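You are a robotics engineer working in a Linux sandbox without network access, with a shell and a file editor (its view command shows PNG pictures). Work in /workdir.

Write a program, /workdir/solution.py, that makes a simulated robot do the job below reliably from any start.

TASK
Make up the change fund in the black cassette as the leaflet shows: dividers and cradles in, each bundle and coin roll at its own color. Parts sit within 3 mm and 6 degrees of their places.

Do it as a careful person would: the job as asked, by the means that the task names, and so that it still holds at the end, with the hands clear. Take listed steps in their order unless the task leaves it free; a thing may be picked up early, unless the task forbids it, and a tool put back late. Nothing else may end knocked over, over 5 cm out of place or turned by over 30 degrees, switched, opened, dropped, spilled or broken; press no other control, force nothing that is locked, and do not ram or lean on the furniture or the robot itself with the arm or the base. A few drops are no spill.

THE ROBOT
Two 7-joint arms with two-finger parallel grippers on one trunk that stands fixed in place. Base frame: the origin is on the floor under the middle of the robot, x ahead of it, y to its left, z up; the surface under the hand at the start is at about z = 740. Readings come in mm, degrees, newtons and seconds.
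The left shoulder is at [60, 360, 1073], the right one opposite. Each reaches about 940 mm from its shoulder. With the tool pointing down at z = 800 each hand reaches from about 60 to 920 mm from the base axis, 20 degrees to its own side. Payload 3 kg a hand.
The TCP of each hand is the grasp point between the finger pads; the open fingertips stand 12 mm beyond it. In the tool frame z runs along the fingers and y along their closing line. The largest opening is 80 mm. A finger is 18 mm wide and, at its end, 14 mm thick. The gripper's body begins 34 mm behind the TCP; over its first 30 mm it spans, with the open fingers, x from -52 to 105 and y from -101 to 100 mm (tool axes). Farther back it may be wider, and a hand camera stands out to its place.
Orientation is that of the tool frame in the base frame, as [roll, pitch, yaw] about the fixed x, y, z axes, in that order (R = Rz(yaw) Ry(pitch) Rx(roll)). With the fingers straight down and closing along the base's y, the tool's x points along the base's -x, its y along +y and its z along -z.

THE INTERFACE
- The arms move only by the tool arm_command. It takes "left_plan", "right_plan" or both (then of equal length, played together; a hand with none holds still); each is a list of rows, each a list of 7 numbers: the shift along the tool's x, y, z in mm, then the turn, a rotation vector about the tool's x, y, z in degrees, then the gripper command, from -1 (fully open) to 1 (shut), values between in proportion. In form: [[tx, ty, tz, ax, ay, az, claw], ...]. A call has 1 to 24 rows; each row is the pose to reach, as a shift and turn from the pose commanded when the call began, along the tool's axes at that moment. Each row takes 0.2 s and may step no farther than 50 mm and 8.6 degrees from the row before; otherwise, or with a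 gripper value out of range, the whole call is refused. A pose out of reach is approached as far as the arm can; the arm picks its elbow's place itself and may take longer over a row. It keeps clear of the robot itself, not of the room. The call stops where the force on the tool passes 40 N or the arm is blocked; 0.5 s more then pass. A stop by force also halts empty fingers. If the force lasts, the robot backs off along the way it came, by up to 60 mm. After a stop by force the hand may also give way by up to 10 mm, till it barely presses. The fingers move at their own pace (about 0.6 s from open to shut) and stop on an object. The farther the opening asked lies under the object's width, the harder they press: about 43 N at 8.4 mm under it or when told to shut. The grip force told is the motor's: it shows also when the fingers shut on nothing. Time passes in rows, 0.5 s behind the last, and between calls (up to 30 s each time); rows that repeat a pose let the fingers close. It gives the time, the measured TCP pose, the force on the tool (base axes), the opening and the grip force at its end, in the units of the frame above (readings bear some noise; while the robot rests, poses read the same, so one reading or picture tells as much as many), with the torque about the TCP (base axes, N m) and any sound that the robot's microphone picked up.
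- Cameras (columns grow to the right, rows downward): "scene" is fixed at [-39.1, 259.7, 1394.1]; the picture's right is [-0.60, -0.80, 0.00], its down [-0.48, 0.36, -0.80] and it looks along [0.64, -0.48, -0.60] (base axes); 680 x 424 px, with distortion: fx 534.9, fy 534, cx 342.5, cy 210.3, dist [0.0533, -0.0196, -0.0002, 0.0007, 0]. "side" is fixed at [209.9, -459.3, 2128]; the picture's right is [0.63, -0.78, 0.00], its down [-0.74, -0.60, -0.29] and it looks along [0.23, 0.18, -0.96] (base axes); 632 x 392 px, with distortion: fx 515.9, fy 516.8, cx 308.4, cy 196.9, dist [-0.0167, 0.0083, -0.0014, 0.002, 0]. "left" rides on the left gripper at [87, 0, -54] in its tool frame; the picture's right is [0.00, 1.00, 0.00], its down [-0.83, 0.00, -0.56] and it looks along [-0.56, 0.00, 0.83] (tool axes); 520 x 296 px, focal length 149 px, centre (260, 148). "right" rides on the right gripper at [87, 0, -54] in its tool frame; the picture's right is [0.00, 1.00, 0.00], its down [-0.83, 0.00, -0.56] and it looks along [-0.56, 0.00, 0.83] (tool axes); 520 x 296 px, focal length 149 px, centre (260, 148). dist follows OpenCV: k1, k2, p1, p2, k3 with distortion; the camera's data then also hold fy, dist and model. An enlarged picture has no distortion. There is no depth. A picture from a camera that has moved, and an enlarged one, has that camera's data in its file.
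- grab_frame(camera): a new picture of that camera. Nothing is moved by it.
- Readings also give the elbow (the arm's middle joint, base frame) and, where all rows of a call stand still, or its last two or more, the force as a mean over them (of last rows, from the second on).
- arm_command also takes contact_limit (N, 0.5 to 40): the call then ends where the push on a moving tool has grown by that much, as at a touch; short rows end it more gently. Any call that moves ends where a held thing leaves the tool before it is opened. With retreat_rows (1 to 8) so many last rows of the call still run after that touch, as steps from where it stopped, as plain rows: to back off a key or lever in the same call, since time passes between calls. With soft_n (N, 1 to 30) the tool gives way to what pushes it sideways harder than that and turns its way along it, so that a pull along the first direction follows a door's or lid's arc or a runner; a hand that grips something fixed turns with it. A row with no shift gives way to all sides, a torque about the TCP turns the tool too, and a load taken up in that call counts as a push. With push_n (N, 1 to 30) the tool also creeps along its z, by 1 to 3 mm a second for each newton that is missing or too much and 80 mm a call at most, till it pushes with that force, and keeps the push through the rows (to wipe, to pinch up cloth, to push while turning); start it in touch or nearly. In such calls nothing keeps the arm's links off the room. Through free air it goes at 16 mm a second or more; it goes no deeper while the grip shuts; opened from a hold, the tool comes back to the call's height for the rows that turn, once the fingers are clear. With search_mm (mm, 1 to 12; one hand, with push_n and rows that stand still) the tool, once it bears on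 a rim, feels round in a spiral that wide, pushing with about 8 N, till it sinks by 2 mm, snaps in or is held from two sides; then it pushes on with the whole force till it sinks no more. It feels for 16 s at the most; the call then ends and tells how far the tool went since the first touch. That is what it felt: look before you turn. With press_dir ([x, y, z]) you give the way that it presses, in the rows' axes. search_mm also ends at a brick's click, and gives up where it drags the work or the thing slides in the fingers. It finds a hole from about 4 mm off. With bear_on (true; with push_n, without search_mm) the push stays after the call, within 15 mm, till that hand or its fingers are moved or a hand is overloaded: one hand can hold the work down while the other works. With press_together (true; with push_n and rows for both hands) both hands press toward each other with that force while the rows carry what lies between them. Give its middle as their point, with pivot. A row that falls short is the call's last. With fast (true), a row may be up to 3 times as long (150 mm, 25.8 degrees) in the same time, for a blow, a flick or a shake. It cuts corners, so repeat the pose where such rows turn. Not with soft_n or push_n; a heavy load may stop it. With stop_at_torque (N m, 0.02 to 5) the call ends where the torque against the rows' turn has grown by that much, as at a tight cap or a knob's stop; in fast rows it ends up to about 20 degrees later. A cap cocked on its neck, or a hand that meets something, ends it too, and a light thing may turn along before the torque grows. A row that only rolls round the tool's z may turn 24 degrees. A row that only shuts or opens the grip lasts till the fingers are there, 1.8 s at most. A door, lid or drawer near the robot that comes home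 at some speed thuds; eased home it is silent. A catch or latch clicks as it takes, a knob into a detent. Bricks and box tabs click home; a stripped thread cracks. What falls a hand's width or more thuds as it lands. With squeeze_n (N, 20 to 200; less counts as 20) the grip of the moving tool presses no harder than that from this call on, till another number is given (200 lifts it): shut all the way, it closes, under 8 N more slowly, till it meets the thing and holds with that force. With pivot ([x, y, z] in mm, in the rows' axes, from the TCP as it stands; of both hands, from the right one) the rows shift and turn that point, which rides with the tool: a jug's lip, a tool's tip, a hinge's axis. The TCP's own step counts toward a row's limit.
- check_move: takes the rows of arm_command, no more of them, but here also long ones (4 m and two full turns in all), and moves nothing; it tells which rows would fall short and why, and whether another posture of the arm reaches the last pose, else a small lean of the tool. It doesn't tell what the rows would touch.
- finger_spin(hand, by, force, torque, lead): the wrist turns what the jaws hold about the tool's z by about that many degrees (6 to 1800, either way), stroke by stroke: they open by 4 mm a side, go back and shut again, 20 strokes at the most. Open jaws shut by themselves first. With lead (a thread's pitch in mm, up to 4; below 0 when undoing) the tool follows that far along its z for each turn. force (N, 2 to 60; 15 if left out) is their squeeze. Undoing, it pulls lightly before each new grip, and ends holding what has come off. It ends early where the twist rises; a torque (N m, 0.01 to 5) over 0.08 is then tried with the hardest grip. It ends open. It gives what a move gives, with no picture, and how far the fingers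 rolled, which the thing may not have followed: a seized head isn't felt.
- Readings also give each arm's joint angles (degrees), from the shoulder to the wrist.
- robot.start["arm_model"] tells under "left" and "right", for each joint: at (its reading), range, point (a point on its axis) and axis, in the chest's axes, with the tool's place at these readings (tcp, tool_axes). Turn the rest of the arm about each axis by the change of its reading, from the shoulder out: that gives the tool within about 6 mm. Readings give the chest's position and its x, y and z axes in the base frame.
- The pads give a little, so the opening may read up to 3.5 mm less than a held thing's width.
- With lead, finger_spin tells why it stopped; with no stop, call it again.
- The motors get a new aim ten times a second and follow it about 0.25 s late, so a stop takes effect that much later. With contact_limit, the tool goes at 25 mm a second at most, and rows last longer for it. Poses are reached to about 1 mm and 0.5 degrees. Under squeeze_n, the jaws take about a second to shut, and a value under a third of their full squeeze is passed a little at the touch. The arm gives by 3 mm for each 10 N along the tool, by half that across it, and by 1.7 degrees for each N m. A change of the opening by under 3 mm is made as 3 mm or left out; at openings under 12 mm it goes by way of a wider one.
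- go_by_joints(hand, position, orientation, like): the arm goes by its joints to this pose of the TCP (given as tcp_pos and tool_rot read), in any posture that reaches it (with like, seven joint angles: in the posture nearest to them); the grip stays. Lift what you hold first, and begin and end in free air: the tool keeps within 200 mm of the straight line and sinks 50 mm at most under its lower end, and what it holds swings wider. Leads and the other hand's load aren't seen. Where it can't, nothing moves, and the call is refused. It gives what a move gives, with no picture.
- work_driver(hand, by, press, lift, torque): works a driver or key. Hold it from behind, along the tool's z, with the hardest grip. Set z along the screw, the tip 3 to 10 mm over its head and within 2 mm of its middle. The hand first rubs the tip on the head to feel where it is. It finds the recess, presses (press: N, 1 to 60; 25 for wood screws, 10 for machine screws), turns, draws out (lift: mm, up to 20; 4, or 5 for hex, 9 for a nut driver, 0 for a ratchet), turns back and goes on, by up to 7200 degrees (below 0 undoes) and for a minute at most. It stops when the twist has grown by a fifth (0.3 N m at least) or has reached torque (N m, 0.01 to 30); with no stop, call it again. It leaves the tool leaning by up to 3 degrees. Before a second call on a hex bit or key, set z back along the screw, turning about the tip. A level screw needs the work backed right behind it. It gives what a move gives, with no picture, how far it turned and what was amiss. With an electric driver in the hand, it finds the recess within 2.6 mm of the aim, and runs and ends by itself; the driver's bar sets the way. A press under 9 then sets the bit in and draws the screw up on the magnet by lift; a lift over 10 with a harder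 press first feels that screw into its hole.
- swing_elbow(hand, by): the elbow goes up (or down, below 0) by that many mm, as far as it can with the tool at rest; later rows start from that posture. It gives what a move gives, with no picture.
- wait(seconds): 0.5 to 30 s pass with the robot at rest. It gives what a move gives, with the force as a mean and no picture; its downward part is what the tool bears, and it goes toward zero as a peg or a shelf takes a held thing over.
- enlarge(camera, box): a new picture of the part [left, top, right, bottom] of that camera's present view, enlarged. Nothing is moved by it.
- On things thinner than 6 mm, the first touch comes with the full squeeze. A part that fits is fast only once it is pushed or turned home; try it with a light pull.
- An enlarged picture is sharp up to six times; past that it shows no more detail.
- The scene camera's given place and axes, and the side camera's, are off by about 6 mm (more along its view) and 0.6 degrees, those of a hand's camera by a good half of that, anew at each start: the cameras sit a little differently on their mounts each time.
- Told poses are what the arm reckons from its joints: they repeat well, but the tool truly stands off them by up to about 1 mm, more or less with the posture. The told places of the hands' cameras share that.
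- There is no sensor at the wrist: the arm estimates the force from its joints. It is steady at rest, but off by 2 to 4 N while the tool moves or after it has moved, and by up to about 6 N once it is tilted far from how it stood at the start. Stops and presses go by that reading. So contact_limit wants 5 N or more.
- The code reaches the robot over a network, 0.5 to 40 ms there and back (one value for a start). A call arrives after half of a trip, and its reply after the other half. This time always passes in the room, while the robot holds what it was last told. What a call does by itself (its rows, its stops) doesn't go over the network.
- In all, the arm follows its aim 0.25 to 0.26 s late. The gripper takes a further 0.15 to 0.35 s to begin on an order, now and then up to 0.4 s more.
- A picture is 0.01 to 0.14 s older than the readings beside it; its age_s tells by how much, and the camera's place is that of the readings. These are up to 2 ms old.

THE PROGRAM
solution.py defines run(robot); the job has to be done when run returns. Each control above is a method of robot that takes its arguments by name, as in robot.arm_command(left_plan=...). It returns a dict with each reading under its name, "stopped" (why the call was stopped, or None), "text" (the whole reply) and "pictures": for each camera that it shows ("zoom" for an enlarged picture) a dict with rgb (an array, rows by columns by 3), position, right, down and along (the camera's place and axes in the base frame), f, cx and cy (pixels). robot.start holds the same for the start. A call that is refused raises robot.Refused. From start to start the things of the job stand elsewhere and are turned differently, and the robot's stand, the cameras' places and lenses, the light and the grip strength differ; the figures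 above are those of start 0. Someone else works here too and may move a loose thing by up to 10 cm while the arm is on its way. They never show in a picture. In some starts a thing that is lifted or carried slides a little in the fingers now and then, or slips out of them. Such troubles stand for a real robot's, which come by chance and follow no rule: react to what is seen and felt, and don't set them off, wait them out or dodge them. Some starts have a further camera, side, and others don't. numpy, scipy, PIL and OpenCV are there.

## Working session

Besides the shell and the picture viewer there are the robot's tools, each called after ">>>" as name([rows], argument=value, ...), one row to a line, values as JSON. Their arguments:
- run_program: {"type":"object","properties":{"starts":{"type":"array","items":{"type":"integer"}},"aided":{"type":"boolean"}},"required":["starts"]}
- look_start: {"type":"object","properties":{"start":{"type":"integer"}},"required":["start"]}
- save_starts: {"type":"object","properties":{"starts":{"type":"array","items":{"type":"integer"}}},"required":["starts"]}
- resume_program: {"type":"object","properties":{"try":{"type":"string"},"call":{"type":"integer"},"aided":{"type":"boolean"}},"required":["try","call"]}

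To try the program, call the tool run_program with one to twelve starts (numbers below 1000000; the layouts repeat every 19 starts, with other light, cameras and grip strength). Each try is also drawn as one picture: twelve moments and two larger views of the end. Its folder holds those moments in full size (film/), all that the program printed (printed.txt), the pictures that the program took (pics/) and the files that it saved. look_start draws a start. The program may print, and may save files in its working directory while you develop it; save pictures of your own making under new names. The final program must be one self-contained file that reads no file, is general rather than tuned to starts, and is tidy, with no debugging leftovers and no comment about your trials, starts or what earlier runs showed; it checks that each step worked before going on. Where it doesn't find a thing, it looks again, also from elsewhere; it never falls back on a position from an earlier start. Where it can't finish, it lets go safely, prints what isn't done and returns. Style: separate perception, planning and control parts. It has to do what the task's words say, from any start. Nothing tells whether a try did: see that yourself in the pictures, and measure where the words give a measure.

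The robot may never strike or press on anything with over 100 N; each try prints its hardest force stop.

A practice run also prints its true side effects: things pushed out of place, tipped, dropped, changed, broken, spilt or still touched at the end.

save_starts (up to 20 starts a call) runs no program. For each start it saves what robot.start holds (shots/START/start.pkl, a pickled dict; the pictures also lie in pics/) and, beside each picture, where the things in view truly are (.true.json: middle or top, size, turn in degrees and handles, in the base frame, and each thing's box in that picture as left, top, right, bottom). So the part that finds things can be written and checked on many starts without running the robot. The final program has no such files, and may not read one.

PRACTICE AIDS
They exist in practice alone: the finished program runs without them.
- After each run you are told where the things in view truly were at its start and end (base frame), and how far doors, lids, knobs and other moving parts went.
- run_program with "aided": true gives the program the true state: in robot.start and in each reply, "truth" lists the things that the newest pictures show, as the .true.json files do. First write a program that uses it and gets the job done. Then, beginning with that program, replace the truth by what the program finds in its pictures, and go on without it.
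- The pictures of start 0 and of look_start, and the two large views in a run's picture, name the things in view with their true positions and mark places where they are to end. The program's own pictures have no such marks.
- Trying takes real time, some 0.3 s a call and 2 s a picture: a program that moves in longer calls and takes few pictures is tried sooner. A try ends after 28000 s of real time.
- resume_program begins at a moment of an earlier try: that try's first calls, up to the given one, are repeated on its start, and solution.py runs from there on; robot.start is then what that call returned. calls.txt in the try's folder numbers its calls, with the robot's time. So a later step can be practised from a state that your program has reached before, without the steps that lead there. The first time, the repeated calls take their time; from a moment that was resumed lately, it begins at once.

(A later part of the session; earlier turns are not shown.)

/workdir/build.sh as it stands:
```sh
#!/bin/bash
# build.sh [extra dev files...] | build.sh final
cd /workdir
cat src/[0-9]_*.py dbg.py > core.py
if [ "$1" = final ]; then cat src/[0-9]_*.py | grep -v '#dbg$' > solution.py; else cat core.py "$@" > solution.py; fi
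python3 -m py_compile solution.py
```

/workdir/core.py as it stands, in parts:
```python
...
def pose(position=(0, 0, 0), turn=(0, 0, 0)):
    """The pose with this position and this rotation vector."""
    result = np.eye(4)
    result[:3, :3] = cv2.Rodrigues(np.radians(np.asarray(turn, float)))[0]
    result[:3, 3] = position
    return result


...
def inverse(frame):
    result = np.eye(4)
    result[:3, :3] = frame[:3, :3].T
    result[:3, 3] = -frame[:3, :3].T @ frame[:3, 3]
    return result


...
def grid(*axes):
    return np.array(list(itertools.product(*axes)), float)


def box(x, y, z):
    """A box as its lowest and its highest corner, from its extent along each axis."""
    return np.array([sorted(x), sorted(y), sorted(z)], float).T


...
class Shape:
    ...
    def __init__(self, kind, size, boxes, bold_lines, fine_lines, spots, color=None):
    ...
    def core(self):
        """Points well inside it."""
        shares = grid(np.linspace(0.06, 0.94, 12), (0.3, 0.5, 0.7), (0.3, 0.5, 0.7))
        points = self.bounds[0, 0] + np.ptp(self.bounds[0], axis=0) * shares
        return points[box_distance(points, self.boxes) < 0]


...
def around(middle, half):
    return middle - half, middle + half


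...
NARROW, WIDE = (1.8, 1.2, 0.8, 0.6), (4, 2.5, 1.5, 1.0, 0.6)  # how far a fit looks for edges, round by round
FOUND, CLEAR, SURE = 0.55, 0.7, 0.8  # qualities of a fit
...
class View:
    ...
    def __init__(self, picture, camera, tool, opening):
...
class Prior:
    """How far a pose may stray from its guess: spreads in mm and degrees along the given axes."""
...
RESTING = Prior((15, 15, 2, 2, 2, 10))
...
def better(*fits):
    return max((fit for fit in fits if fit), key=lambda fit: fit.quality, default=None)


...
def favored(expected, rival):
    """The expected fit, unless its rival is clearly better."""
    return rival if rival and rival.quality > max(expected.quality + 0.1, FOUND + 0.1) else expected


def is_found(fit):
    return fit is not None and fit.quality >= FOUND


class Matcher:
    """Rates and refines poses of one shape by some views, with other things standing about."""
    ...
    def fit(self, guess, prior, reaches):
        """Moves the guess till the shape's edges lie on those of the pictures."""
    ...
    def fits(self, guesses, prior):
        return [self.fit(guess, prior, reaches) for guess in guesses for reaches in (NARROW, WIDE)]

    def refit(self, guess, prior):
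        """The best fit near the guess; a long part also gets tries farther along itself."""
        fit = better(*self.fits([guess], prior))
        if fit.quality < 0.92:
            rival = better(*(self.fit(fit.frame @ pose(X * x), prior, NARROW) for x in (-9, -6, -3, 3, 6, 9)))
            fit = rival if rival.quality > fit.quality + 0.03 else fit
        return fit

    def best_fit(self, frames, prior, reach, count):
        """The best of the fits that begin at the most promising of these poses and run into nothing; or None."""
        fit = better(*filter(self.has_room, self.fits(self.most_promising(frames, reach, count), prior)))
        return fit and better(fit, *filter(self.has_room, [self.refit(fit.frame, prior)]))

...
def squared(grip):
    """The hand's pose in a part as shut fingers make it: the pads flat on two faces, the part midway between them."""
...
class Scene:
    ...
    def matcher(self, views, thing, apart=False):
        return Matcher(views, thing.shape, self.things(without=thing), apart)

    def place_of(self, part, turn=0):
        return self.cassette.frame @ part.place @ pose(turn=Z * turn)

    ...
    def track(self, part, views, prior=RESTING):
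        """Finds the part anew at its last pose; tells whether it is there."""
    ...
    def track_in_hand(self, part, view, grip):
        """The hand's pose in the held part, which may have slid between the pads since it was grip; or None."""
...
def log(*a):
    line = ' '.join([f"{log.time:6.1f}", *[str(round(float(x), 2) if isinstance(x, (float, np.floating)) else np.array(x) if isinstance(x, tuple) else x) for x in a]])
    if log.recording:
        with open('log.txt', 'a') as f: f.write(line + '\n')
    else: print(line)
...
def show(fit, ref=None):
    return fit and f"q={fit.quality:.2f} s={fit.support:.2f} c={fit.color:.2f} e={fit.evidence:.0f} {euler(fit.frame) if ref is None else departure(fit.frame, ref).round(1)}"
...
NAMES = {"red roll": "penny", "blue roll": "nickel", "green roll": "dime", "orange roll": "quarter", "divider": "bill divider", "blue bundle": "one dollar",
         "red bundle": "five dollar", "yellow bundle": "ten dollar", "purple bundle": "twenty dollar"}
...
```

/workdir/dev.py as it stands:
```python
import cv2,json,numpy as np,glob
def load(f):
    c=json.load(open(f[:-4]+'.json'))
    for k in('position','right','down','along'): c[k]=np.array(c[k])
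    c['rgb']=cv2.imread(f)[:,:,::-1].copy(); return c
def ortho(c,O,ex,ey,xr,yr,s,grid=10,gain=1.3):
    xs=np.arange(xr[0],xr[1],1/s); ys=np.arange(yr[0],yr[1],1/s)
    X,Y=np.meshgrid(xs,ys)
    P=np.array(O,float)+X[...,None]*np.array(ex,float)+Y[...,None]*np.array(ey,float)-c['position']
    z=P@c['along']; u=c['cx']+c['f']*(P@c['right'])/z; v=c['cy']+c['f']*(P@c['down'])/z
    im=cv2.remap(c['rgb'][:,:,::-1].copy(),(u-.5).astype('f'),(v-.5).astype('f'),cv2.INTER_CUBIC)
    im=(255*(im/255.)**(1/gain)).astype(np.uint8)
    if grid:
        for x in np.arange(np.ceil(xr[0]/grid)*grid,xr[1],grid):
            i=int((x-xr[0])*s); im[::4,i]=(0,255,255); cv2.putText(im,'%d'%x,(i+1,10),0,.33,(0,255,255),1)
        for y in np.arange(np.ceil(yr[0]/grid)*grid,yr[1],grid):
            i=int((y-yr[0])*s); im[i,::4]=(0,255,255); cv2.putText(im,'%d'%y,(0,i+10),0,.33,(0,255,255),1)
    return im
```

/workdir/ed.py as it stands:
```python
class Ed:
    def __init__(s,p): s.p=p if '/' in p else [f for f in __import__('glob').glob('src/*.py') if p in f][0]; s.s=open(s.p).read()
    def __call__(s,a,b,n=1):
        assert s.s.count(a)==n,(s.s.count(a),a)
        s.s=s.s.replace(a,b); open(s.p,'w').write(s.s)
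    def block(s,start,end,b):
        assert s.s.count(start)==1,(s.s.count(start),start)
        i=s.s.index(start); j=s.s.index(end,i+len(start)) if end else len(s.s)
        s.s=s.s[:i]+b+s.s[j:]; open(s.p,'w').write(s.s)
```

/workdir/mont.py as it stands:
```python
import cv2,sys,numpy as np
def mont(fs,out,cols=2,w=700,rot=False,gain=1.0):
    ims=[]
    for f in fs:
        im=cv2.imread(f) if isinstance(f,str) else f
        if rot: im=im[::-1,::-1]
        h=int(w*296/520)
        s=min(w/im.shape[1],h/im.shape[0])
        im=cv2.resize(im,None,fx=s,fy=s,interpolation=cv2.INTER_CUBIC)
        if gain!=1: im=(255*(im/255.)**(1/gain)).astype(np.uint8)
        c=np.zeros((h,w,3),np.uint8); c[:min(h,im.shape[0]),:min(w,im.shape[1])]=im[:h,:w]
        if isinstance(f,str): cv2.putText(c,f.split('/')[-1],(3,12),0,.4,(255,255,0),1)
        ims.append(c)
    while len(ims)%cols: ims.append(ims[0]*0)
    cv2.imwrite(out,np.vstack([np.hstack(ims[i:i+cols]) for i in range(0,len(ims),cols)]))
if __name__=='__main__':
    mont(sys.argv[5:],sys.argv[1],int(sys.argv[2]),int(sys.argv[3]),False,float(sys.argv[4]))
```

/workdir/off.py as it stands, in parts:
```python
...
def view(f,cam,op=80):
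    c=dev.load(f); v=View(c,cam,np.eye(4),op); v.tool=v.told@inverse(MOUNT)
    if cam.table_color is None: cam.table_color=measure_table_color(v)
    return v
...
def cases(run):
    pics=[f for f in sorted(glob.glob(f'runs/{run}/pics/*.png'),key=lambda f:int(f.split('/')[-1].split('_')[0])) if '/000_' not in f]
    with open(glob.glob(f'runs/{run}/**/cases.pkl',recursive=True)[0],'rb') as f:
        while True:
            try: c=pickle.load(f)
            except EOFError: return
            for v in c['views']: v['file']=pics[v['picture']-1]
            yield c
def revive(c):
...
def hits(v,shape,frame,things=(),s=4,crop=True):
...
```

```bash
cd /workdir; cat > t3.py <<'EOF'
from off import *
import sys
for run in sorted(glob.glob('runs/020*')):
    run=run[5:]
    C=[c for c in cases(run)]
    last=[c for c in C if c['tag']=='track' and len(c['views'])==3][-8:]
    out=[]
    for c in last:
        V,sc,p=revive(c)
        if p.shape.kind!='roll': continue
        sc.track(p,V)
        cr=[q for q in sc.parts if q.shape.kind=='cradle' and q.shape.color==p.shape.color][0]
        f=sc.matcher(V,cr).refit(cr.frame,RESTING)
        out.append(f"{p.shape.color} {(p.position-sc.place_of(p)[:3,3]).round(1)} cr {(f.frame-sc.place_of(cr))[:2,3].round(1)}")
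    print('>>',run,*out)
EOF
python3 t3.py | grep '>>' | tr -s ' '
```

```text
>> 020_start3010 orange [ 1. -0.2 0.7] cr [0.4 0.4] green [-0.7 1.6 1. ] cr [0.1 0.5] blue [1.2 0.7 0.4] cr [ 0.2 -0. ] red [ 1. -0.4 -0. ] cr [0.1 0.1]
>> 020_start3012 orange [0.4 0.7 0.4] cr [ 0.5 -0. ] green [0.3 0.4 1. ] cr [0.1 0.4] blue [ 1.2 -0.2 0.1] cr [0. 0.1] red [ 0.6 0.7 -0.6] cr [0.3 0.3]
>> 020_start3013 orange [-0.7 0.8 -0.1] cr [ 0.1 -0.1] green [-0.3 0.9 0.2] cr [-0.3 -0.2] blue [ 0.6 -0.2 0.2] cr [ 0.4 -0.4] red [ 1.4 0.2 -0.2] cr [0.4 0.2]
>> 020_start3014 orange [-0.1 0.8 0.6] cr [0.2 0.5] green [-0.9 -0.2 0.4] cr [-0.2 0.4] blue [0.7 0. 0.4] cr [-0.3 0.2] red [0.7 1.2 0.1] cr [0.3 0.2]
>> 020_start3015 orange [ 0.8 1.1 -0.4] cr [1. 0.2] green [ 1.1 1.3 -0.1] cr [0.7 0.3] blue [ 1.6 0.8 -0.5] cr [ 0.5 -0.3] red [ 0.8 1.1 -0.7] cr [ 0.6 -0.1]
>> 020_start3016 orange [-0.9 0.8 1. ] cr [-0.6 0.2] green [-1.8 1.1 1. ] cr [-0.8 -0. ] blue [0.5 0.2 0.7] cr [-0.2 -0.5] red [ 0.6 0. -0.3] cr [0.2 0.2]
>> 020_start3017 orange [ 0.9 -1. -0. ] cr [ 0.1 -0.4] green [-0.3 1.3 1. ] cr [-0.9 0.1] blue [ 0.8 -0.5 0.5] cr [ 0.2 -0.3] red [-0.6 1.2 1.3] cr [0. 0.2]
>> 020_start3018 orange [0.2 0.1 0.6] cr [0.4 0.2] green [-0.8 0.7 0.9] cr [0.1 0.5] blue [ 0.9 -0. 0.4] cr [0.3 0.2] red [ 1.3 1.1 -0.3] cr [0.3 0.5]
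>> 020_start3019 orange [1.1 0.6 0.1] cr [ 0.4 -0.2] green [0.5 0.4 0.4] cr [0.5 0.2] blue [1.1 0.1 0.3] cr [0.4 0.3] red [ 1.1 0.3 -0.6] cr [ 0.3 -0.2]
>> 020_start3020 orange [-0.9 0.5 1.3] cr [0. 0.7] green [-2.2 1.5 0.8] cr [-0.9 0.4] blue [0.9 1. 0.2] cr [0.1 0.1] red [0.7 0.5 0.1] cr [0.4 0.2]
```

View /workdir/runs/020_start3020/film.png

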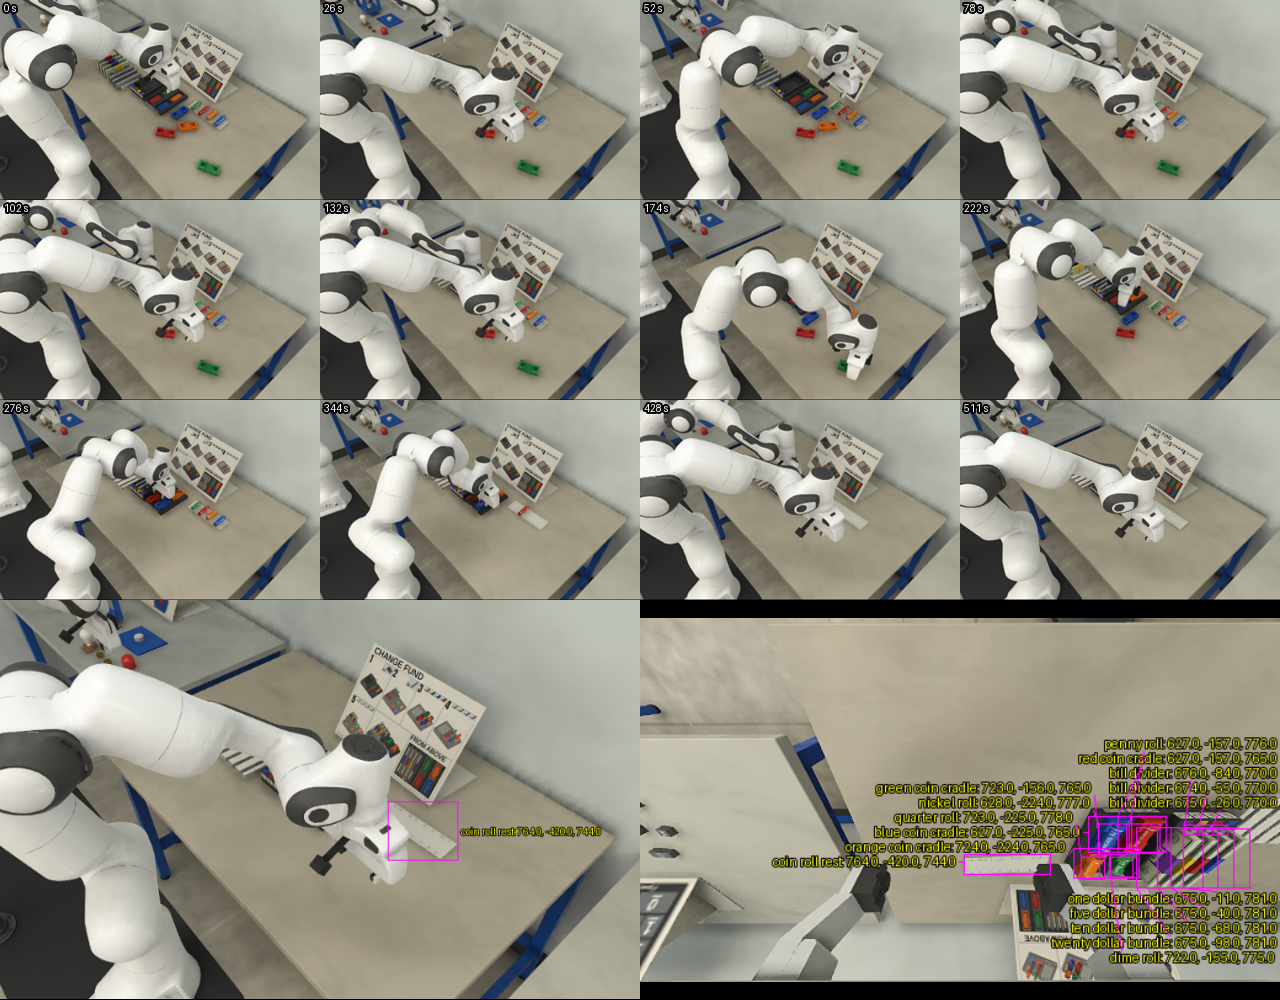

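```bash
cd /workdir; cat > t3.py <<'EOF'
from off import *
ims=[]
for run,t in (('020_start3014',294.1),('020_start3020',316.0)):
    for c in cases(run):
        if c['tag']=='hand' and abs(c['t']-t)<.2:
            V,sc,p=revive(c); v=V[0]
            g=sc.track_in_hand(p,v,c['extra'])
            fr=v.tool@inverse(g)
            m=Matcher([v],p.shape,fewest=(12,8)); prior=Prior((6,0.7,4,0.2,6,0.4),v.tool[:3,:3])
            f0=m.fit(v.tool@inverse(squared(c['extra'])),prior,NARROW); print(show(f0),f0.evidence)
            a,b=hits(v,p.shape,fr,s=2); _,d=hits(v,p.shape,f0.frame,s=2)
            ims+=[a,b,d]
H=max(i.shape[0] for i in ims); W=max(i.shape[1] for i in ims)
ims=[cv2.copyMakeBorder(i,0,H-i.shape[0],0,W-i.shape[1],0) for i in ims]
cv2.imwrite('v/a.png',np.vstack([np.hstack(ims[:3]),np.hstack(ims[3:])]))
EOF
python3 t3.py
```

```text
   0.0   in hand 0.79 [ 3.8 -0.2 -1.6  0.  -0.5 -0.2] 
q=0.73 s=0.73 c=0.92 e=58 [ 671.8 -206.6  809.3    0.1    0.2    0.3] 58.4
   0.0   in hand 0.77 [-2.9 -0.4  1.5  0.  -0.9 -0.2] 
q=0.73 s=0.73 c=0.89 e=59 [ 723.2 -157.6  810.5    0.3   -0.1    0.3] 59.4
```

View /workdir/v/a.png

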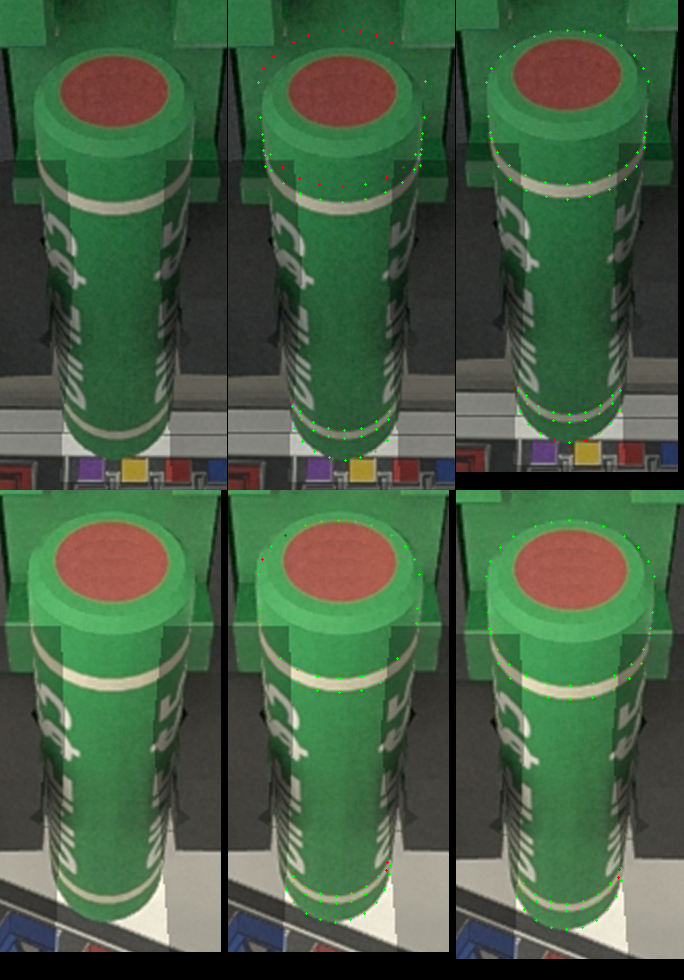

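```bash
cd /workdir; cat > t4.py <<'EOF'
from off import *
import core,sys
core.log=lambda *a:None
for k,v in vars(log).items(): setattr(core.log,k,v)
E=[]
for run in sorted(glob.glob('runs/016*')+glob.glob('runs/017*')+glob.glob('runs/020*')):
    run=run[5:]
    if run=='017_start3010': continue
    for c in cases(run):
        if c['tag']=='hand' and c['parts'][c['part']]['kind']=='roll':
            V,sc,p=revive(c); v=V[0]
            g=sc.track_in_hand(p,v,c['extra'])
            t=[t for t in c['truth'] if t['name'].startswith(NAMES[str(p)]) ]
            if not t: continue
            if g is None: print(run,c['t'],p,'none'); continue
            e=(v.tool@inverse(g))[:3,3]-t[0]['centre']; e0=(v.tool@inverse(c['extra']))[:3,3]-t[0]['centre']
            E.append(np.r_[e,e0])
            if np.abs(e).max()>2: print(run,c['t'],p,e,e0)
E=np.array(E); print(len(E),'mean',E.mean(0),'std',E.std(0),'max',np.abs(E).max(0))
EOF
python3 t4.py
cat > e.py <<'EOF'
from ed import Ed
p=Ed('perception')
p.block("    def __init__(self, views, shape, things=(), apart=False","        self.depths =",'''    def __init__(self, views, shape, things=(), apart=False, balanced=True):
        """With apart, the shape is not looked for in front of things that look like it.

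        With balanced, its few short edges count as much as its long ones, and both have to show.
        """
        self.views, self.shape, self.things, self.balanced = views, shape, things, balanced
''')
p('''        """How well the pictures bear the pose out; the shape's short edges count as much as its long ones."""
        lengthwise = np.abs(self.shape.edges.directions[:, 0]) > 0.9
''','''        """How well the pictures bear the pose out."""
        lengthwise = (np.abs(self.shape.edges.directions[:, 0]) > 0.9) & self.balanced
''')
p("np.maximum(tried, self.fewest)","np.maximum(tried, (12 if self.balanced else 35, 25))")
p('''fewest=(12, 8 if part.shape.kind == "roll" else 25))''','''balanced=part.shape.kind != "roll")  # the fingers hide a roll's sides''')
EOF
python3 e.py; ./build.sh; python3 t4.py
```

```text
016_start11 355.3 green roll [-5.77 -0.43 -1.23] [-0.83 -0.22 -0.14]
016_start11 362.0 green roll [ 1.07 -0.1  -3.13] [-6.28 -0.13 -0.88]
016_start14 300.1 green roll [ 1.02  1.18 -2.47] [-1.02  1.33  1.17]
017_start3005 286.0 green roll [-2.1  -0.22  0.94] [ 0.91  0.   -0.35]
017_start3011 287.0 green roll [-2.87  0.05  0.94] [-0.27  0.5  -0.28]
020_start3014 294.1 green roll [-3.5   0.43  0.51] [ 0.29  0.61 -1.1 ]
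020_start3014 301.4 green roll [ 0.27 -0.1  -3.21] [-3.74 -0.16  0.06]
020_start3017 459.0 blue roll [ -2.91   0.13 -14.81] [ 0.51 -0.17  0.17]
020_start3020 316.0 green roll [ 3.   -0.58 -1.93] [ 0.02 -0.18 -0.38]
107 mean [-0.02 -0.2  -0.12  0.02 -0.13  0.03] std [0.97 0.56 1.65 0.98 0.51 0.8 ] max [ 5.77  1.69 14.81  6.28  1.69  2.26]
016_start14 300.1 green roll [ 1.02  1.18 -2.47] [-1.02  1.33  1.17]
020_start3017 459.0 blue roll [ -2.71   0.13 -14.79] [ 0.51 -0.17  0.17]
107 mean [ 0.09 -0.2  -0.1   0.02 -0.13  0.03] std [0.55 0.56 1.59 0.98 0.51 0.8 ] max [ 2.71  1.69 14.79  6.28  1.69  2.26]
```

```bash
cd /workdir; cat > t3.py <<'EOF'
from off import *
ims=[]
for run,t in (('020_start3017',459.0),('016_start14',300.1)):
    for c in cases(run):
        if c['tag']=='hand' and abs(c['t']-t)<.2:
            V,sc,p=revive(c); v=V[0]
            g=sc.track_in_hand(p,v,c['extra'])
            fr=v.tool@inverse(g)
            m=Matcher([v],p.shape,balanced=False); prior=Prior((6,0.7,4,0.2,6,0.4),v.tool[:3,:3])
            f0=m.fit(v.tool@inverse(squared(c['extra'])),prior,NARROW); print(show(f0),f0.evidence)
            a,b=hits(v,p.shape,fr,s=1,crop=False); _,d=hits(v,p.shape,f0.frame,s=1,crop=False)
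            ims+=[a,b,d]
H=max(i.shape[0] for i in ims); W=max(i.shape[1] for i in ims)
ims=[cv2.copyMakeBorder(i,0,H-i.shape[0],0,W-i.shape[1],0) for i in ims]
cv2.imwrite('v/a.png',np.vstack([np.hstack(ims[:3]),np.hstack(ims[3:])]))
EOF
python3 t3.py
```

```text
   0.0   in hand 0.66 [ 7.9  0.2 13.6  0.  24.9  0.2] 
q=0.14 s=0.69 c=0.00 e=24 [ 727.6 -323.9  813.2    0.2   -0.     0.3] 24.0
   0.0   in hand 0.86 [-1.8 -0.1  3.6 -0.  -1.9  0.1] 
q=0.72 s=0.72 c=1.00 e=34 [ 776.9 -104.8  809.2   -0.1   -1.     0.2] 33.8
```

View /workdir/v/a.png

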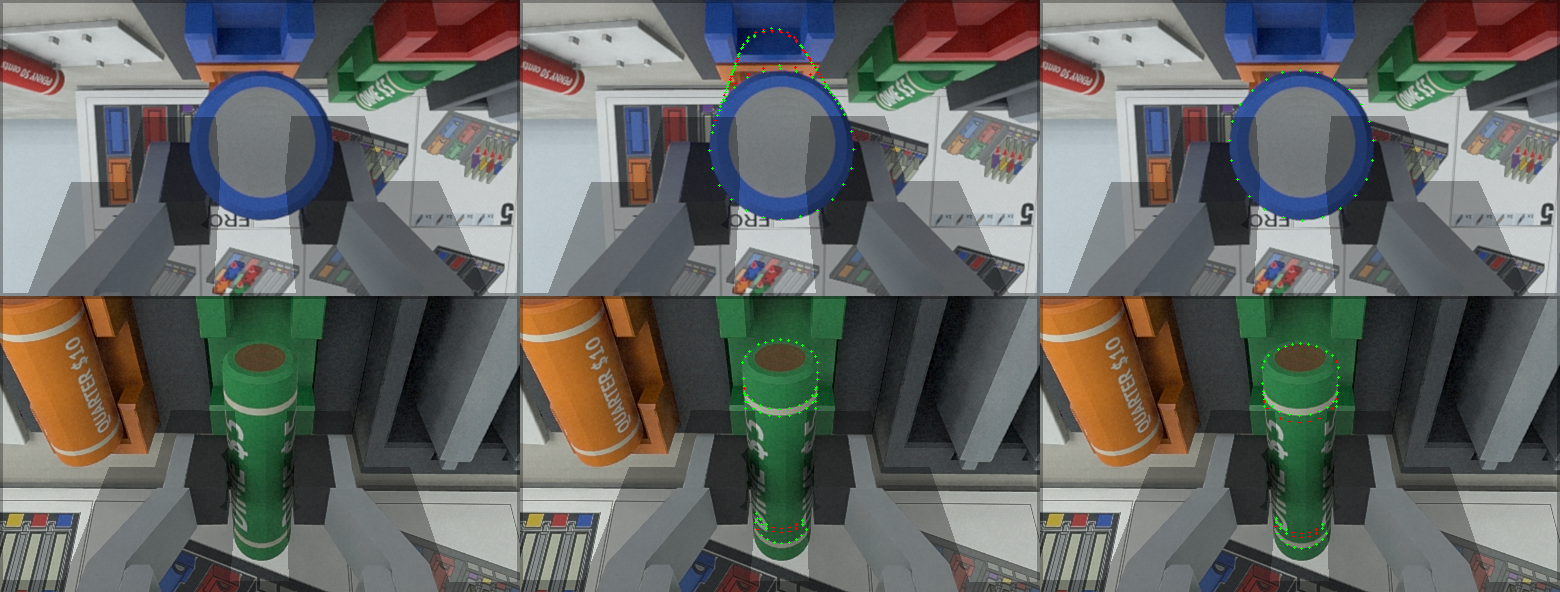

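```bash
cd /workdir; cat sur.py reg.py; (python3 sur.py 020_start3010 020_start3013 020_start3014 020_start3015 020_start3017 020_start3019 > r1.txt 2>&1); cat > e.py <<'EOF'
from ed import Ed
m=Ed('models')
m('''    body = box((-half, half), around(0, radius)''','''        if k % 6 == 0:
            spots += [(X * end * half + normal * (radius - 1), X * end, color) for end in (-1, 1)]
    body = box((-half, half), around(0, radius)''')
EOF
python3 e.py; ./build.sh; python3 t4.py & python3 sur.py 020_start3010 020_start3013 020_start3014 020_start3015 020_start3017 020_start3019 > r2.txt 2>&1; wait; diff r1.txt r2.txt | head -60
```

```text
# replays the first survey on the recorded views
from off import *
import core,sys
def lg(*a): pass
lg.pictures=0; lg.recording=False; lg.truth=[]; core.log=lg
for run in sys.argv[1:]:
    scene=None; done=set(); q={}; t0=time.time()
    for c in cases(run):
        if c['t']>80: break
        if c['tag']!='search' or c['views'][0]['file'] in done: continue
        done.add(c['views'][0]['file']); V,sc,p=revive(c); lg.truth=c['truth']
        if scene is None:
            scene=sc; scene.rack.frame=None
            for x in scene.parts: x.frame=None
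        scene.cassette.frame=sc.cassette.frame
        if sc.leaflet.frame is not None: scene.leaflet.frame=sc.leaflet.frame
        side=HANDLING[p.shape.kind].side
        for x in sorted([x for x in scene.parts if HANDLING[x.shape.kind].side==side and x.frame is None],key=lambda x:-x.shape.size[2]):
            f=scene.search(x,V[0])
            if is_found(f):
                x.frame=f.frame; scene.infer_rack(); e=true(x,f); e=np.abs(np.array(e[5:e.index(']')].split(),float)).max() if 'ERR' in e else -1; q[x]=(f.quality,e)
    print(run,f'{time.time()-t0:.0f}s',[(str(x),)+tuple(np.round(q.get(x,(0,0)),2)) for x in scene.parts if x not in q or q[x][0]<.65 or q[x][1]>6],flush=True)
# colour agreement at the true poses in recorded cases
from off import *
import core,sys
lines=[]
def lg(*a): lines.append(' '.join(map(str,a)))
lg.pictures=0; lg.recording=False; lg.truth=[]; core.log=lg
import re
for run in sys.argv[2:]:
    n=0
    for c in cases(run):
        if c['tag'] not in sys.argv[1].split(','): continue
        if os.environ.get("ONLY") and os.environ["ONLY"] not in c["parts"][c["part"]]["kind"]: continue
        if c["t"]>float(os.environ.get("T",520)): break
        V,sc,p=revive(c); lines.clear(); lg.truth=c['truth']
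        if c['tag']=='track': sc.track(p,V)
        elif c['tag']=='hand': sc.track_in_hand(p,V[0],c['extra'])
        elif c['tag']=='search': sc.search(p,V[0])
        l=lines[-1]; n+=1
        q=re.search(r'q=([\d.]+)|in hand ([\d.]+)',l); q=float(q.group(1) or q.group(2)) if q else 0
        e=re.search(r'ERR \[([^]]*)\]',l); e=np.abs(np.array(e.group(1).split(),float)).max() if e else 0
        if q<.62 or e>3: print(run,round(c['t']),p,re.sub(' +',' ',l)[:140],flush=True)
    print(run,'n',n,flush=True)
016_start14 300.1 green roll [ 1.02  1.18 -2.47] [-1.02  1.33  1.17]
020_start3014 301.4 green roll [16.98 -0.16  4.81] [-3.74 -0.16  0.06]
020_start3017 459.0 blue roll [0.23 0.05 3.53] [ 0.51 -0.17  0.17]
107 mean [ 0.26 -0.2   0.13  0.02 -0.13  0.03] std [1.69 0.56 0.88 0.98 0.51 0.8 ] max [16.98  1.69  4.81  6.28  1.69  2.26]
1c1
< 020_start3010 7s [('divider', 0.56, 1.4), ('divider', 0.61, 5.3), ('divider', 0.6, 8.8)]
---
> 020_start3010 8s [('divider', 0.56, 1.4), ('divider', 0.61, 5.3), ('divider', 0.6, 8.8)]
3,6c3,6
< 020_start3014 6s []
< 020_start3015 7s [('blue roll', 0.82, 12.8)]
< 020_start3017 5s [('divider', 0.62, 0.9)]
< 020_start3019 6s [('divider', 0.65, 1.3), ('blue roll', 0.78, 10.5)]
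---
> 020_start3014 7s []
> 020_start3015 8s [('blue roll', 0.8, 12.8)]
> 020_start3017 6s [('divider', 0.62, 0.9)]
> 020_start3019 6s [('divider', 0.65, 1.3)]
```

```bash
cd /workdir; sed -i "s/(('020_start3017',459.0),('016_start14',300.1))/(('020_start3017',459.0),('020_start3014',301.4))/; s/f0=m.fit(v.tool@inverse(squared(c\['extra'\])),prior,NARROW)/f0=m.refit(v.tool@inverse(squared(c['extra'])),prior)/" t3.py; python3 t3.py
```

```text
   0.0   in hand 1.0 [-0.8  0.2 -3.4  0.  -5.4  0.1] 
q=0.79 s=0.79 c=1.00 e=62 [ 729.1 -323.9  818.3    0.2   -7.6    0.2] 62.2
   0.0   in hand 0.96 [-21.5  -0.2  -3.5  -0.   23.3   0.1] 
q=0.72 s=0.72 c=0.94 e=34 [ 676.5 -207.2  807.3    0.1   -1.     0. ] 33.8
```

View /workdir/v/a.png

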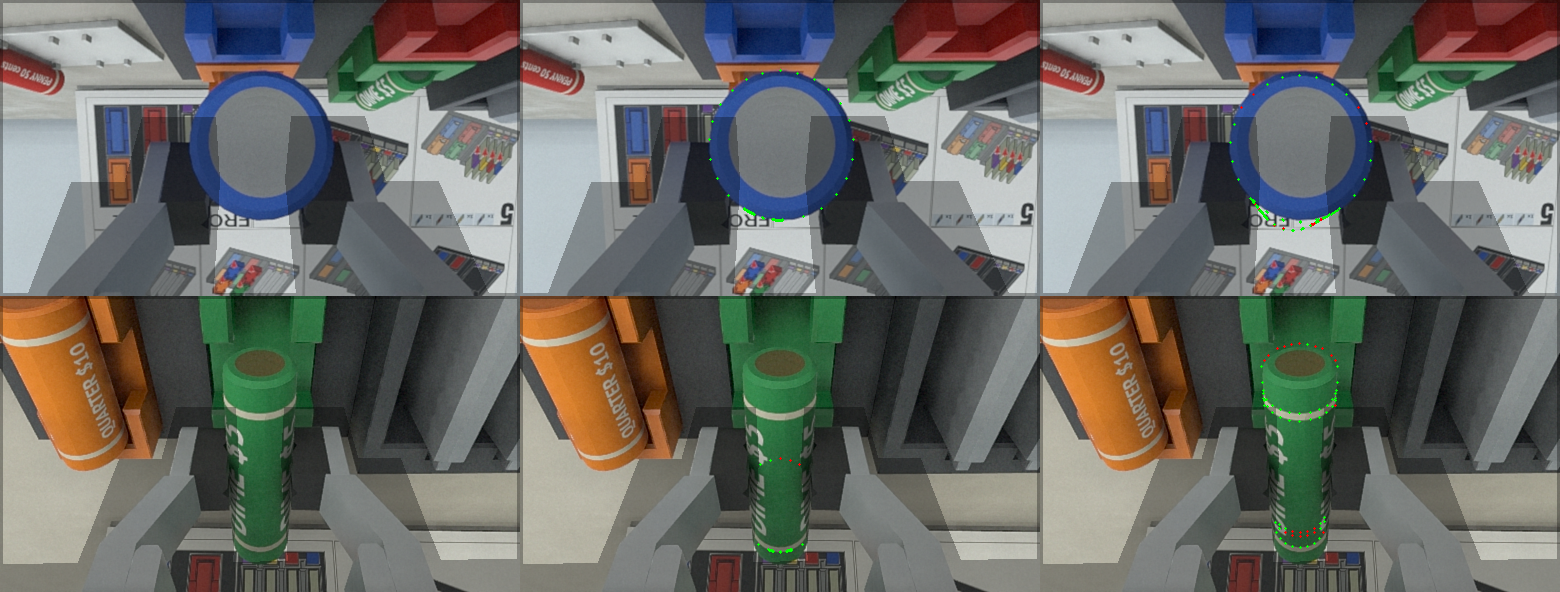

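```bash
cd /workdir; cat > e.py <<'EOF'
from ed import Ed
m=Ed('models')
m('''        if k % 6 == 0:
            spots += [(X * end * half + normal * (radius - 1), X * end, color) for end in (-1, 1)]
''','')
p=Ed('perception')
p("rival.quality > max(expected.quality + 0.1, FOUND + 0.1)","rival.quality > max(expected.support, FOUND) + 0.1")
EOF
python3 e.py; ./build.sh; cat > t5.py <<'EOF'
from off import *
import core,sys
core.log=lambda *a:None
for k,v in vars(log).items(): setattr(core.log,k,v)
E=[]; rng=np.random.default_rng(0); kind=sys.argv[1]; none=0
for run in sorted(glob.glob('runs/017*')+glob.glob('runs/020*')):
    run=run[5:]
    if run=='017_start3010': continue
    for c in cases(run):
        if c['tag']=='hand' and c['parts'][c['part']]['kind']==kind:
            V,sc,p=revive(c); v=V[0]
            key=NAMES.get(str(p),f"{p.shape.color} coin cradle")
            t=[t for t in c['truth'] if t['name'].startswith(key) ]
            if not t: continue
            s=rng.uniform(-1,1,3)*(6,6,7)
            g0=c['extra']@pose((s[0],0,s[1]),Y*s[2])
            g=sc.track_in_hand(p,v,g0)
            if g is None: print(run,c['t'],p,'none',s); none+=1; continue
            pos=(v.tool@inverse(g))[:3,3]
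            e=min((pos-x['centre'] for x in t),key=np.linalg.norm)
            E.append(e)
            if np.abs(e).max()>2.5: print(run,c['t'],p,e,s)
E=np.array(E); print(kind,len(E),'none',none,'mean',E.mean(0),'std',E.std(0),'max',np.abs(E).max(0))
EOF
python3 t4.py > r1.txt & python3 t5.py roll; wait; cat r1.txt
```

```text
017_start3003 310.3 blue roll [-0.41  0.12 -2.5 ] [-2.4  -0.93 -6.6 ]
017_start3005 264.2 orange roll [0.6  0.19 3.07] [-0.17  4.67  6.08]
017_start3007 327.9 red roll [-1.1   0.32  2.95] [-0.72  5.46 -0.  ]
017_start3009 304.6 green roll [ 2.74 -0.23 -2.01] [4.36 5.77 6.4 ]
017_start3011 293.7 green roll [ 3.1  -0.32 -2.13] [-5.51  2.78  1.6 ]
020_start3013 286.6 green roll [-2.87  0.2   2.23] [-1.12  4.92 -6.4 ]
020_start3014 294.1 green roll [ 2.89  0.37 -2.51] [ 5.33 -4.48  5.11]
020_start3015 516.7 red roll [-0.57 -0.58  2.77] [5.5  5.11 3.48]
020_start3017 459.0 blue roll [ -2.75   0.12 -14.65] [ 5.74  1.08 -2.52]
020_start3018 311.1 orange roll [ 0.11 -0.9   2.99] [-5.13 -0.    3.42]
020_start3018 385.7 red roll [-0.23 -0.15  2.93] [ 4.48 -0.33  5.78]
020_start3019 293.6 green roll [ 4.31 -0.39 -1.91] [-5.12 -5.16  5.16]
roll 81 none 0 mean [ 0.27 -0.18 -0.11] std [1.07 0.5  2.09] max [ 4.31  1.7  14.65]
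016_start14 300.1 green roll [ 1.02  1.18 -2.47] [-1.02  1.33  1.17]
020_start3017 459.0 blue roll none
106 mean [ 0.11 -0.2   0.04  0.02 -0.13  0.03] std [0.48 0.56 0.7  0.98 0.52 0.8 ] max [1.45 1.69 2.47 6.28 1.69 2.26]
```

```bash
cd /workdir; (python3 t5.py cradle | tail -4; python3 t5.py bundle | tail -4; python3 t5.py divider | tail -4) > r1.txt & cp core.py core_a.py; sleep 1; wait; cat r1.txt
```

```text
cradle 79 none 0 mean [ 0.13 -0.18 -0.35] std [0.43 0.53 0.59] max [1.   1.48 1.52]
020_start3015 599.3 yellow bundle [-6.2  -0.5   4.85] [-0.13  5.72  3.86]
020_start3020 418.8 red bundle [-3.6  -0.69  8.09] [ 3.19  4.98 -5.22]
020_start3020 444.7 yellow bundle [-3.33 -0.47 -3.04] [-5.12 -5.16  5.16]
bundle 76 none 0 mean [ 0.28 -0.13  0.12] std [1.53 0.48 1.75] max [8.01 1.27 8.09]
020_start3010 89.3 divider [-7.29  0.99  1.99] [ 5.18 -4.62  3.21]
020_start3013 136.1 divider [-4.41 -0.66 -0.67] [-5.66  2.63 -6.78]
020_start3018 104.4 divider [-4.45  1.37  2.3 ] [ 5.33 -4.48  5.11]
divider 60 none 0 mean [-0.15  0.05  0.55] std [1.41 0.7  0.94] max [7.29 1.97 4.03]
```

```bash
cd /workdir; cat > t6.py <<'EOF'
from off import *
import core,sys,collections
core.log=lambda *a:None
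for k,v in vars(log).items(): setattr(core.log,k,v)
def variant(mode):
  def f(part, view, grip):
    matcher = Matcher([view], part.shape, balanced=part.shape.kind != "roll")
    prior = Prior((6, 0.7, 4, 0.2, 6, 0.4), view.tool[:3, :3])
    back = inverse(squared(grip))
    def slid(xs,zs,ps): return np.array([view.tool @ pose((x, 0, z), Y * pitch) @ back for x, z, pitch in grid(xs,zs,ps)])
    big=lambda:slid(np.arange(-24, 25, 3), np.arange(-8, 19, 2), np.arange(-30, 31, 2.5))
    if mode=='A':
        fit = matcher.refit(view.tool @ back, prior)
    elif mode=='B':
        fit = better(*matcher.fits([view.tool @ back], prior))
        if fit.quality<.92:
            rival=better(*(matcher.fit(g,prior,NARROW) for g in slid((-6,-3,0,3,6),(-6,-3,0,3,6),(0,))))
            fit = rival if rival.quality > fit.support + 0.03 else fit
    elif mode=='C':
        fit = better(*matcher.fits([view.tool @ back], prior))
        if fit.quality<.92:
            rival=matcher.best_fit(slid(np.arange(-9,9.1,1.5),np.arange(-7,10,1),np.arange(-8,8.1,1)),prior,2,6)
            fit = rival if rival and rival.quality > fit.support + 0.03 else fit
    if fit.quality < SURE:
        fit = favored(fit, matcher.best_fit(big(), prior, 3, 6))
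    return fit.frame if is_found(fit) else view.tool@back
  return f
E=collections.defaultdict(list); T=collections.defaultdict(float); rng=np.random.default_rng(0)
for run in sorted(glob.glob('runs/016*')+glob.glob('runs/020*')):
    run=run[5:]
    for c in cases(run):
        if c['tag']=='hand' and c['parts'][c['part']]['kind'] in sys.argv[1:]:
            V,sc,p=revive(c); v=V[0]
            key=NAMES.get(str(p),f"{p.shape.color} coin cradle")
            t=[t for t in c['truth'] if t['name'].startswith(key) ]
            if not t: continue
            for amp in (0,1):
                s=rng.uniform(-1,1,3)*(6,6,7)*amp
                g0=c['extra']@pose((s[0],0,s[1]),Y*s[2])
                for m in 'ABC':
                    t0=time.time(); pos=variant(m)(p,v,g0)[:3,3]; T[p.shape.kind,amp,m]+=time.time()-t0
                    E[p.shape.kind,amp,m].append(np.abs(min((pos-x['centre'] for x in t),key=np.linalg.norm)).max())
for k in sorted(E):
    e=np.array(E[k]); print(k,len(e),'>2.5:',(e>2.5).sum(),'>4:',(e>4).sum(),'max',e.max().round(1),'mean',e.mean().round(2),'t',round(T[k]/len(e),2))
EOF
export OMP_NUM_THREADS=1 OPENBLAS_NUM_THREADS=1; python3 t6.py roll cradle > r1.txt & python3 t6.py bundle divider > r2.txt; wait; cat r1.txt r2.txt
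```

```text
('cradle', 0, 'A') 67 >2.5: 0 >4: 0 max 1.8 mean 0.79 t 0.11
('cradle', 0, 'B') 67 >2.5: 0 >4: 0 max 1.8 mean 0.79 t 0.18
('cradle', 0, 'C') 67 >2.5: 0 >4: 0 max 1.8 mean 0.79 t 0.21
('cradle', 1, 'A') 67 >2.5: 1 >4: 1 max 19.9 mean 1.09 t 0.43
('cradle', 1, 'B') 67 >2.5: 0 >4: 0 max 1.7 mean 0.8 t 0.55
('cradle', 1, 'C') 67 >2.5: 0 >4: 0 max 1.8 mean 0.8 t 0.4
('roll', 0, 'A') 68 >2.5: 0 >4: 0 max 2.5 mean 0.81 t 0.06
('roll', 0, 'B') 68 >2.5: 0 >4: 0 max 2.4 mean 0.81 t 0.05
('roll', 0, 'C') 68 >2.5: 1 >4: 0 max 3.1 mean 0.83 t 0.05
('roll', 1, 'A') 68 >2.5: 12 >4: 1 max 4.3 mean 1.33 t 0.17
('roll', 1, 'B') 68 >2.5: 15 >4: 2 max 9.4 mean 1.59 t 0.2
('roll', 1, 'C') 68 >2.5: 4 >4: 2 max 9.4 mean 1.01 t 0.24
('bundle', 0, 'A') 64 >2.5: 0 >4: 0 max 1.8 mean 0.75 t 0.06
('bundle', 0, 'B') 64 >2.5: 0 >4: 0 max 1.8 mean 0.75 t 0.04
('bundle', 0, 'C') 64 >2.5: 0 >4: 0 max 1.8 mean 0.74 t 0.04
('bundle', 1, 'A') 64 >2.5: 6 >4: 1 max 9.0 mean 1.11 t 0.11
('bundle', 1, 'B') 64 >2.5: 3 >4: 2 max 7.9 mean 1.08 t 0.18
('bundle', 1, 'C') 64 >2.5: 1 >4: 0 max 3.1 mean 0.78 t 0.17
('divider', 0, 'A') 51 >2.5: 1 >4: 0 max 3.5 mean 0.88 t 0.1
('divider', 0, 'B') 51 >2.5: 2 >4: 0 max 3.5 mean 0.88 t 0.15
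('divider', 0, 'C') 51 >2.5: 1 >4: 0 max 3.0 mean 0.87 t 0.17
('divider', 1, 'A') 51 >2.5: 9 >4: 7 max 15.1 mean 1.95 t 0.16
('divider', 1, 'B') 51 >2.5: 8 >4: 5 max 8.2 mean 1.55 t 0.28
('divider', 1, 'C') 51 >2.5: 2 >4: 0 max 3.5 mean 1.0 t 0.27
```

```bash
cd /workdir; cat > e.py <<'EOF'
from ed import Ed
p=Ed('perception')
p("FOUND, CLEAR, SURE = 0.55, 0.7, 0.8  #","FOUND, CLEAR, SURE, FLAWLESS = 0.55, 0.7, 0.8, 0.92  #")
p("if fit.quality < 0.92:","if fit.quality < FLAWLESS:")
p.block("def favored(","def is_found(",'''def favored(expected, rival, margin=0.1):
    """The expected fit, unless its rival is better by this margin."""
    return rival if rival and rival.quality > max(expected.support, FOUND) + margin else expected


''')
p.block("        prior = Prior((6, 0.7, 4, 0.2, 6, 0.4)",'        log("  in hand"','''        prior, back = Prior((6, 0.7, 4, 0.2, 6, 0.4), view.tool[:3, :3]), inverse(squared(grip))

        def after_slide(reach, *ranges):
            frames = np.array([view.tool @ pose((x, 0, z), Y * pitch) @ back for x, z, pitch in grid(*ranges)])
            return matcher.best_fit(frames, prior, reach, 6)

        fit = better(*matcher.fits([view.tool @ back], prior))
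        if fit.quality < FLAWLESS:
            fit = favored(fit, after_slide(2, np.arange(-9, 10, 1.5), range(-7, 10), range(-8, 9)), 0.03)
        if fit.quality < SURE:
            fit = favored(fit, after_slide(3, range(-24, 25, 3), range(-8, 19, 2), np.arange(-30, 31, 2.5)))
''')
EOF
python3 e.py; ./build.sh; export OMP_NUM_THREADS=1 OPENBLAS_NUM_THREADS=1; (python3 t4.py; python3 t5.py roll; python3 t5.py cradle) > r1.txt & (python3 t5.py bundle; python3 t5.py divider) > r2.txt; wait; cat r1.txt r2.txt
```

```text
016_start11 362.0 green roll [ 3.07  0.02 -2.63] [-6.28 -0.13 -0.88]
016_start14 300.1 green roll [ 2.23  1.11 -0.53] [-1.02  1.33  1.17]
020_start3017 459.0 blue roll none
106 mean [ 0.14 -0.2   0.04  0.02 -0.13  0.03] std [0.59 0.56 0.7  0.98 0.52 0.8 ] max [3.07 1.69 2.63 6.28 1.69 2.26]
017_start3011 293.7 green roll [ 2.97 -0.32 -2.06] [-5.51  2.78  1.6 ]
020_start3010 331.3 green roll [ 3.15  0.01 -1.66] [-1.87 -0.84  6.52]
020_start3014 294.1 green roll [ 2.89  0.37 -2.51] [ 5.33 -4.48  5.11]
020_start3017 459.0 blue roll [ -2.75   0.12 -14.65] [ 5.74  1.08 -2.52]
020_start3018 337.5 green roll [ 3.24 -0.63  0.44] [-3.87 -1.34 -6.12]
roll 81 none 0 mean [ 0.28 -0.18 -0.26] std [0.91 0.5  1.77] max [ 3.24  1.69 14.65]
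cradle 79 none 0 mean [ 0.12 -0.18 -0.35] std [0.44 0.53 0.6 ] max [1.   1.48 1.52]
017_start3002 383.4 red bundle [-6.07 -1.33  8.28] [-5.8   3.76  5.78]
020_start3020 391.6 blue bundle [ 4.92 -0.02 -2.79] [ 4.48 -0.33  5.78]
020_start3020 444.7 yellow bundle [-3.33 -0.47 -3.04] [-5.12 -5.16  5.16]
bundle 76 none 0 mean [ 0.4  -0.09 -0.2 ] std [1.15 0.48 1.17] max [6.07 1.33 8.28]
017_start3009 104.5 divider [-3.65 -0.86  0.37] [-4.73  1.55  5.98]
020_start3013 136.1 divider [-4.41 -0.66 -0.67] [-5.66  2.63 -6.78]
020_start3016 104.4 divider [-1.87 -0.9   3.01] [-1.05  3.82  1.77]
020_start3018 175.7 divider [-4.46  2.04  2.65] [-5.29 -1.43 -0.98]
divider 60 none 0 mean [-0.09  0.04  0.61] std [1.08 0.69 0.77] max [4.46 2.04 3.01]
```

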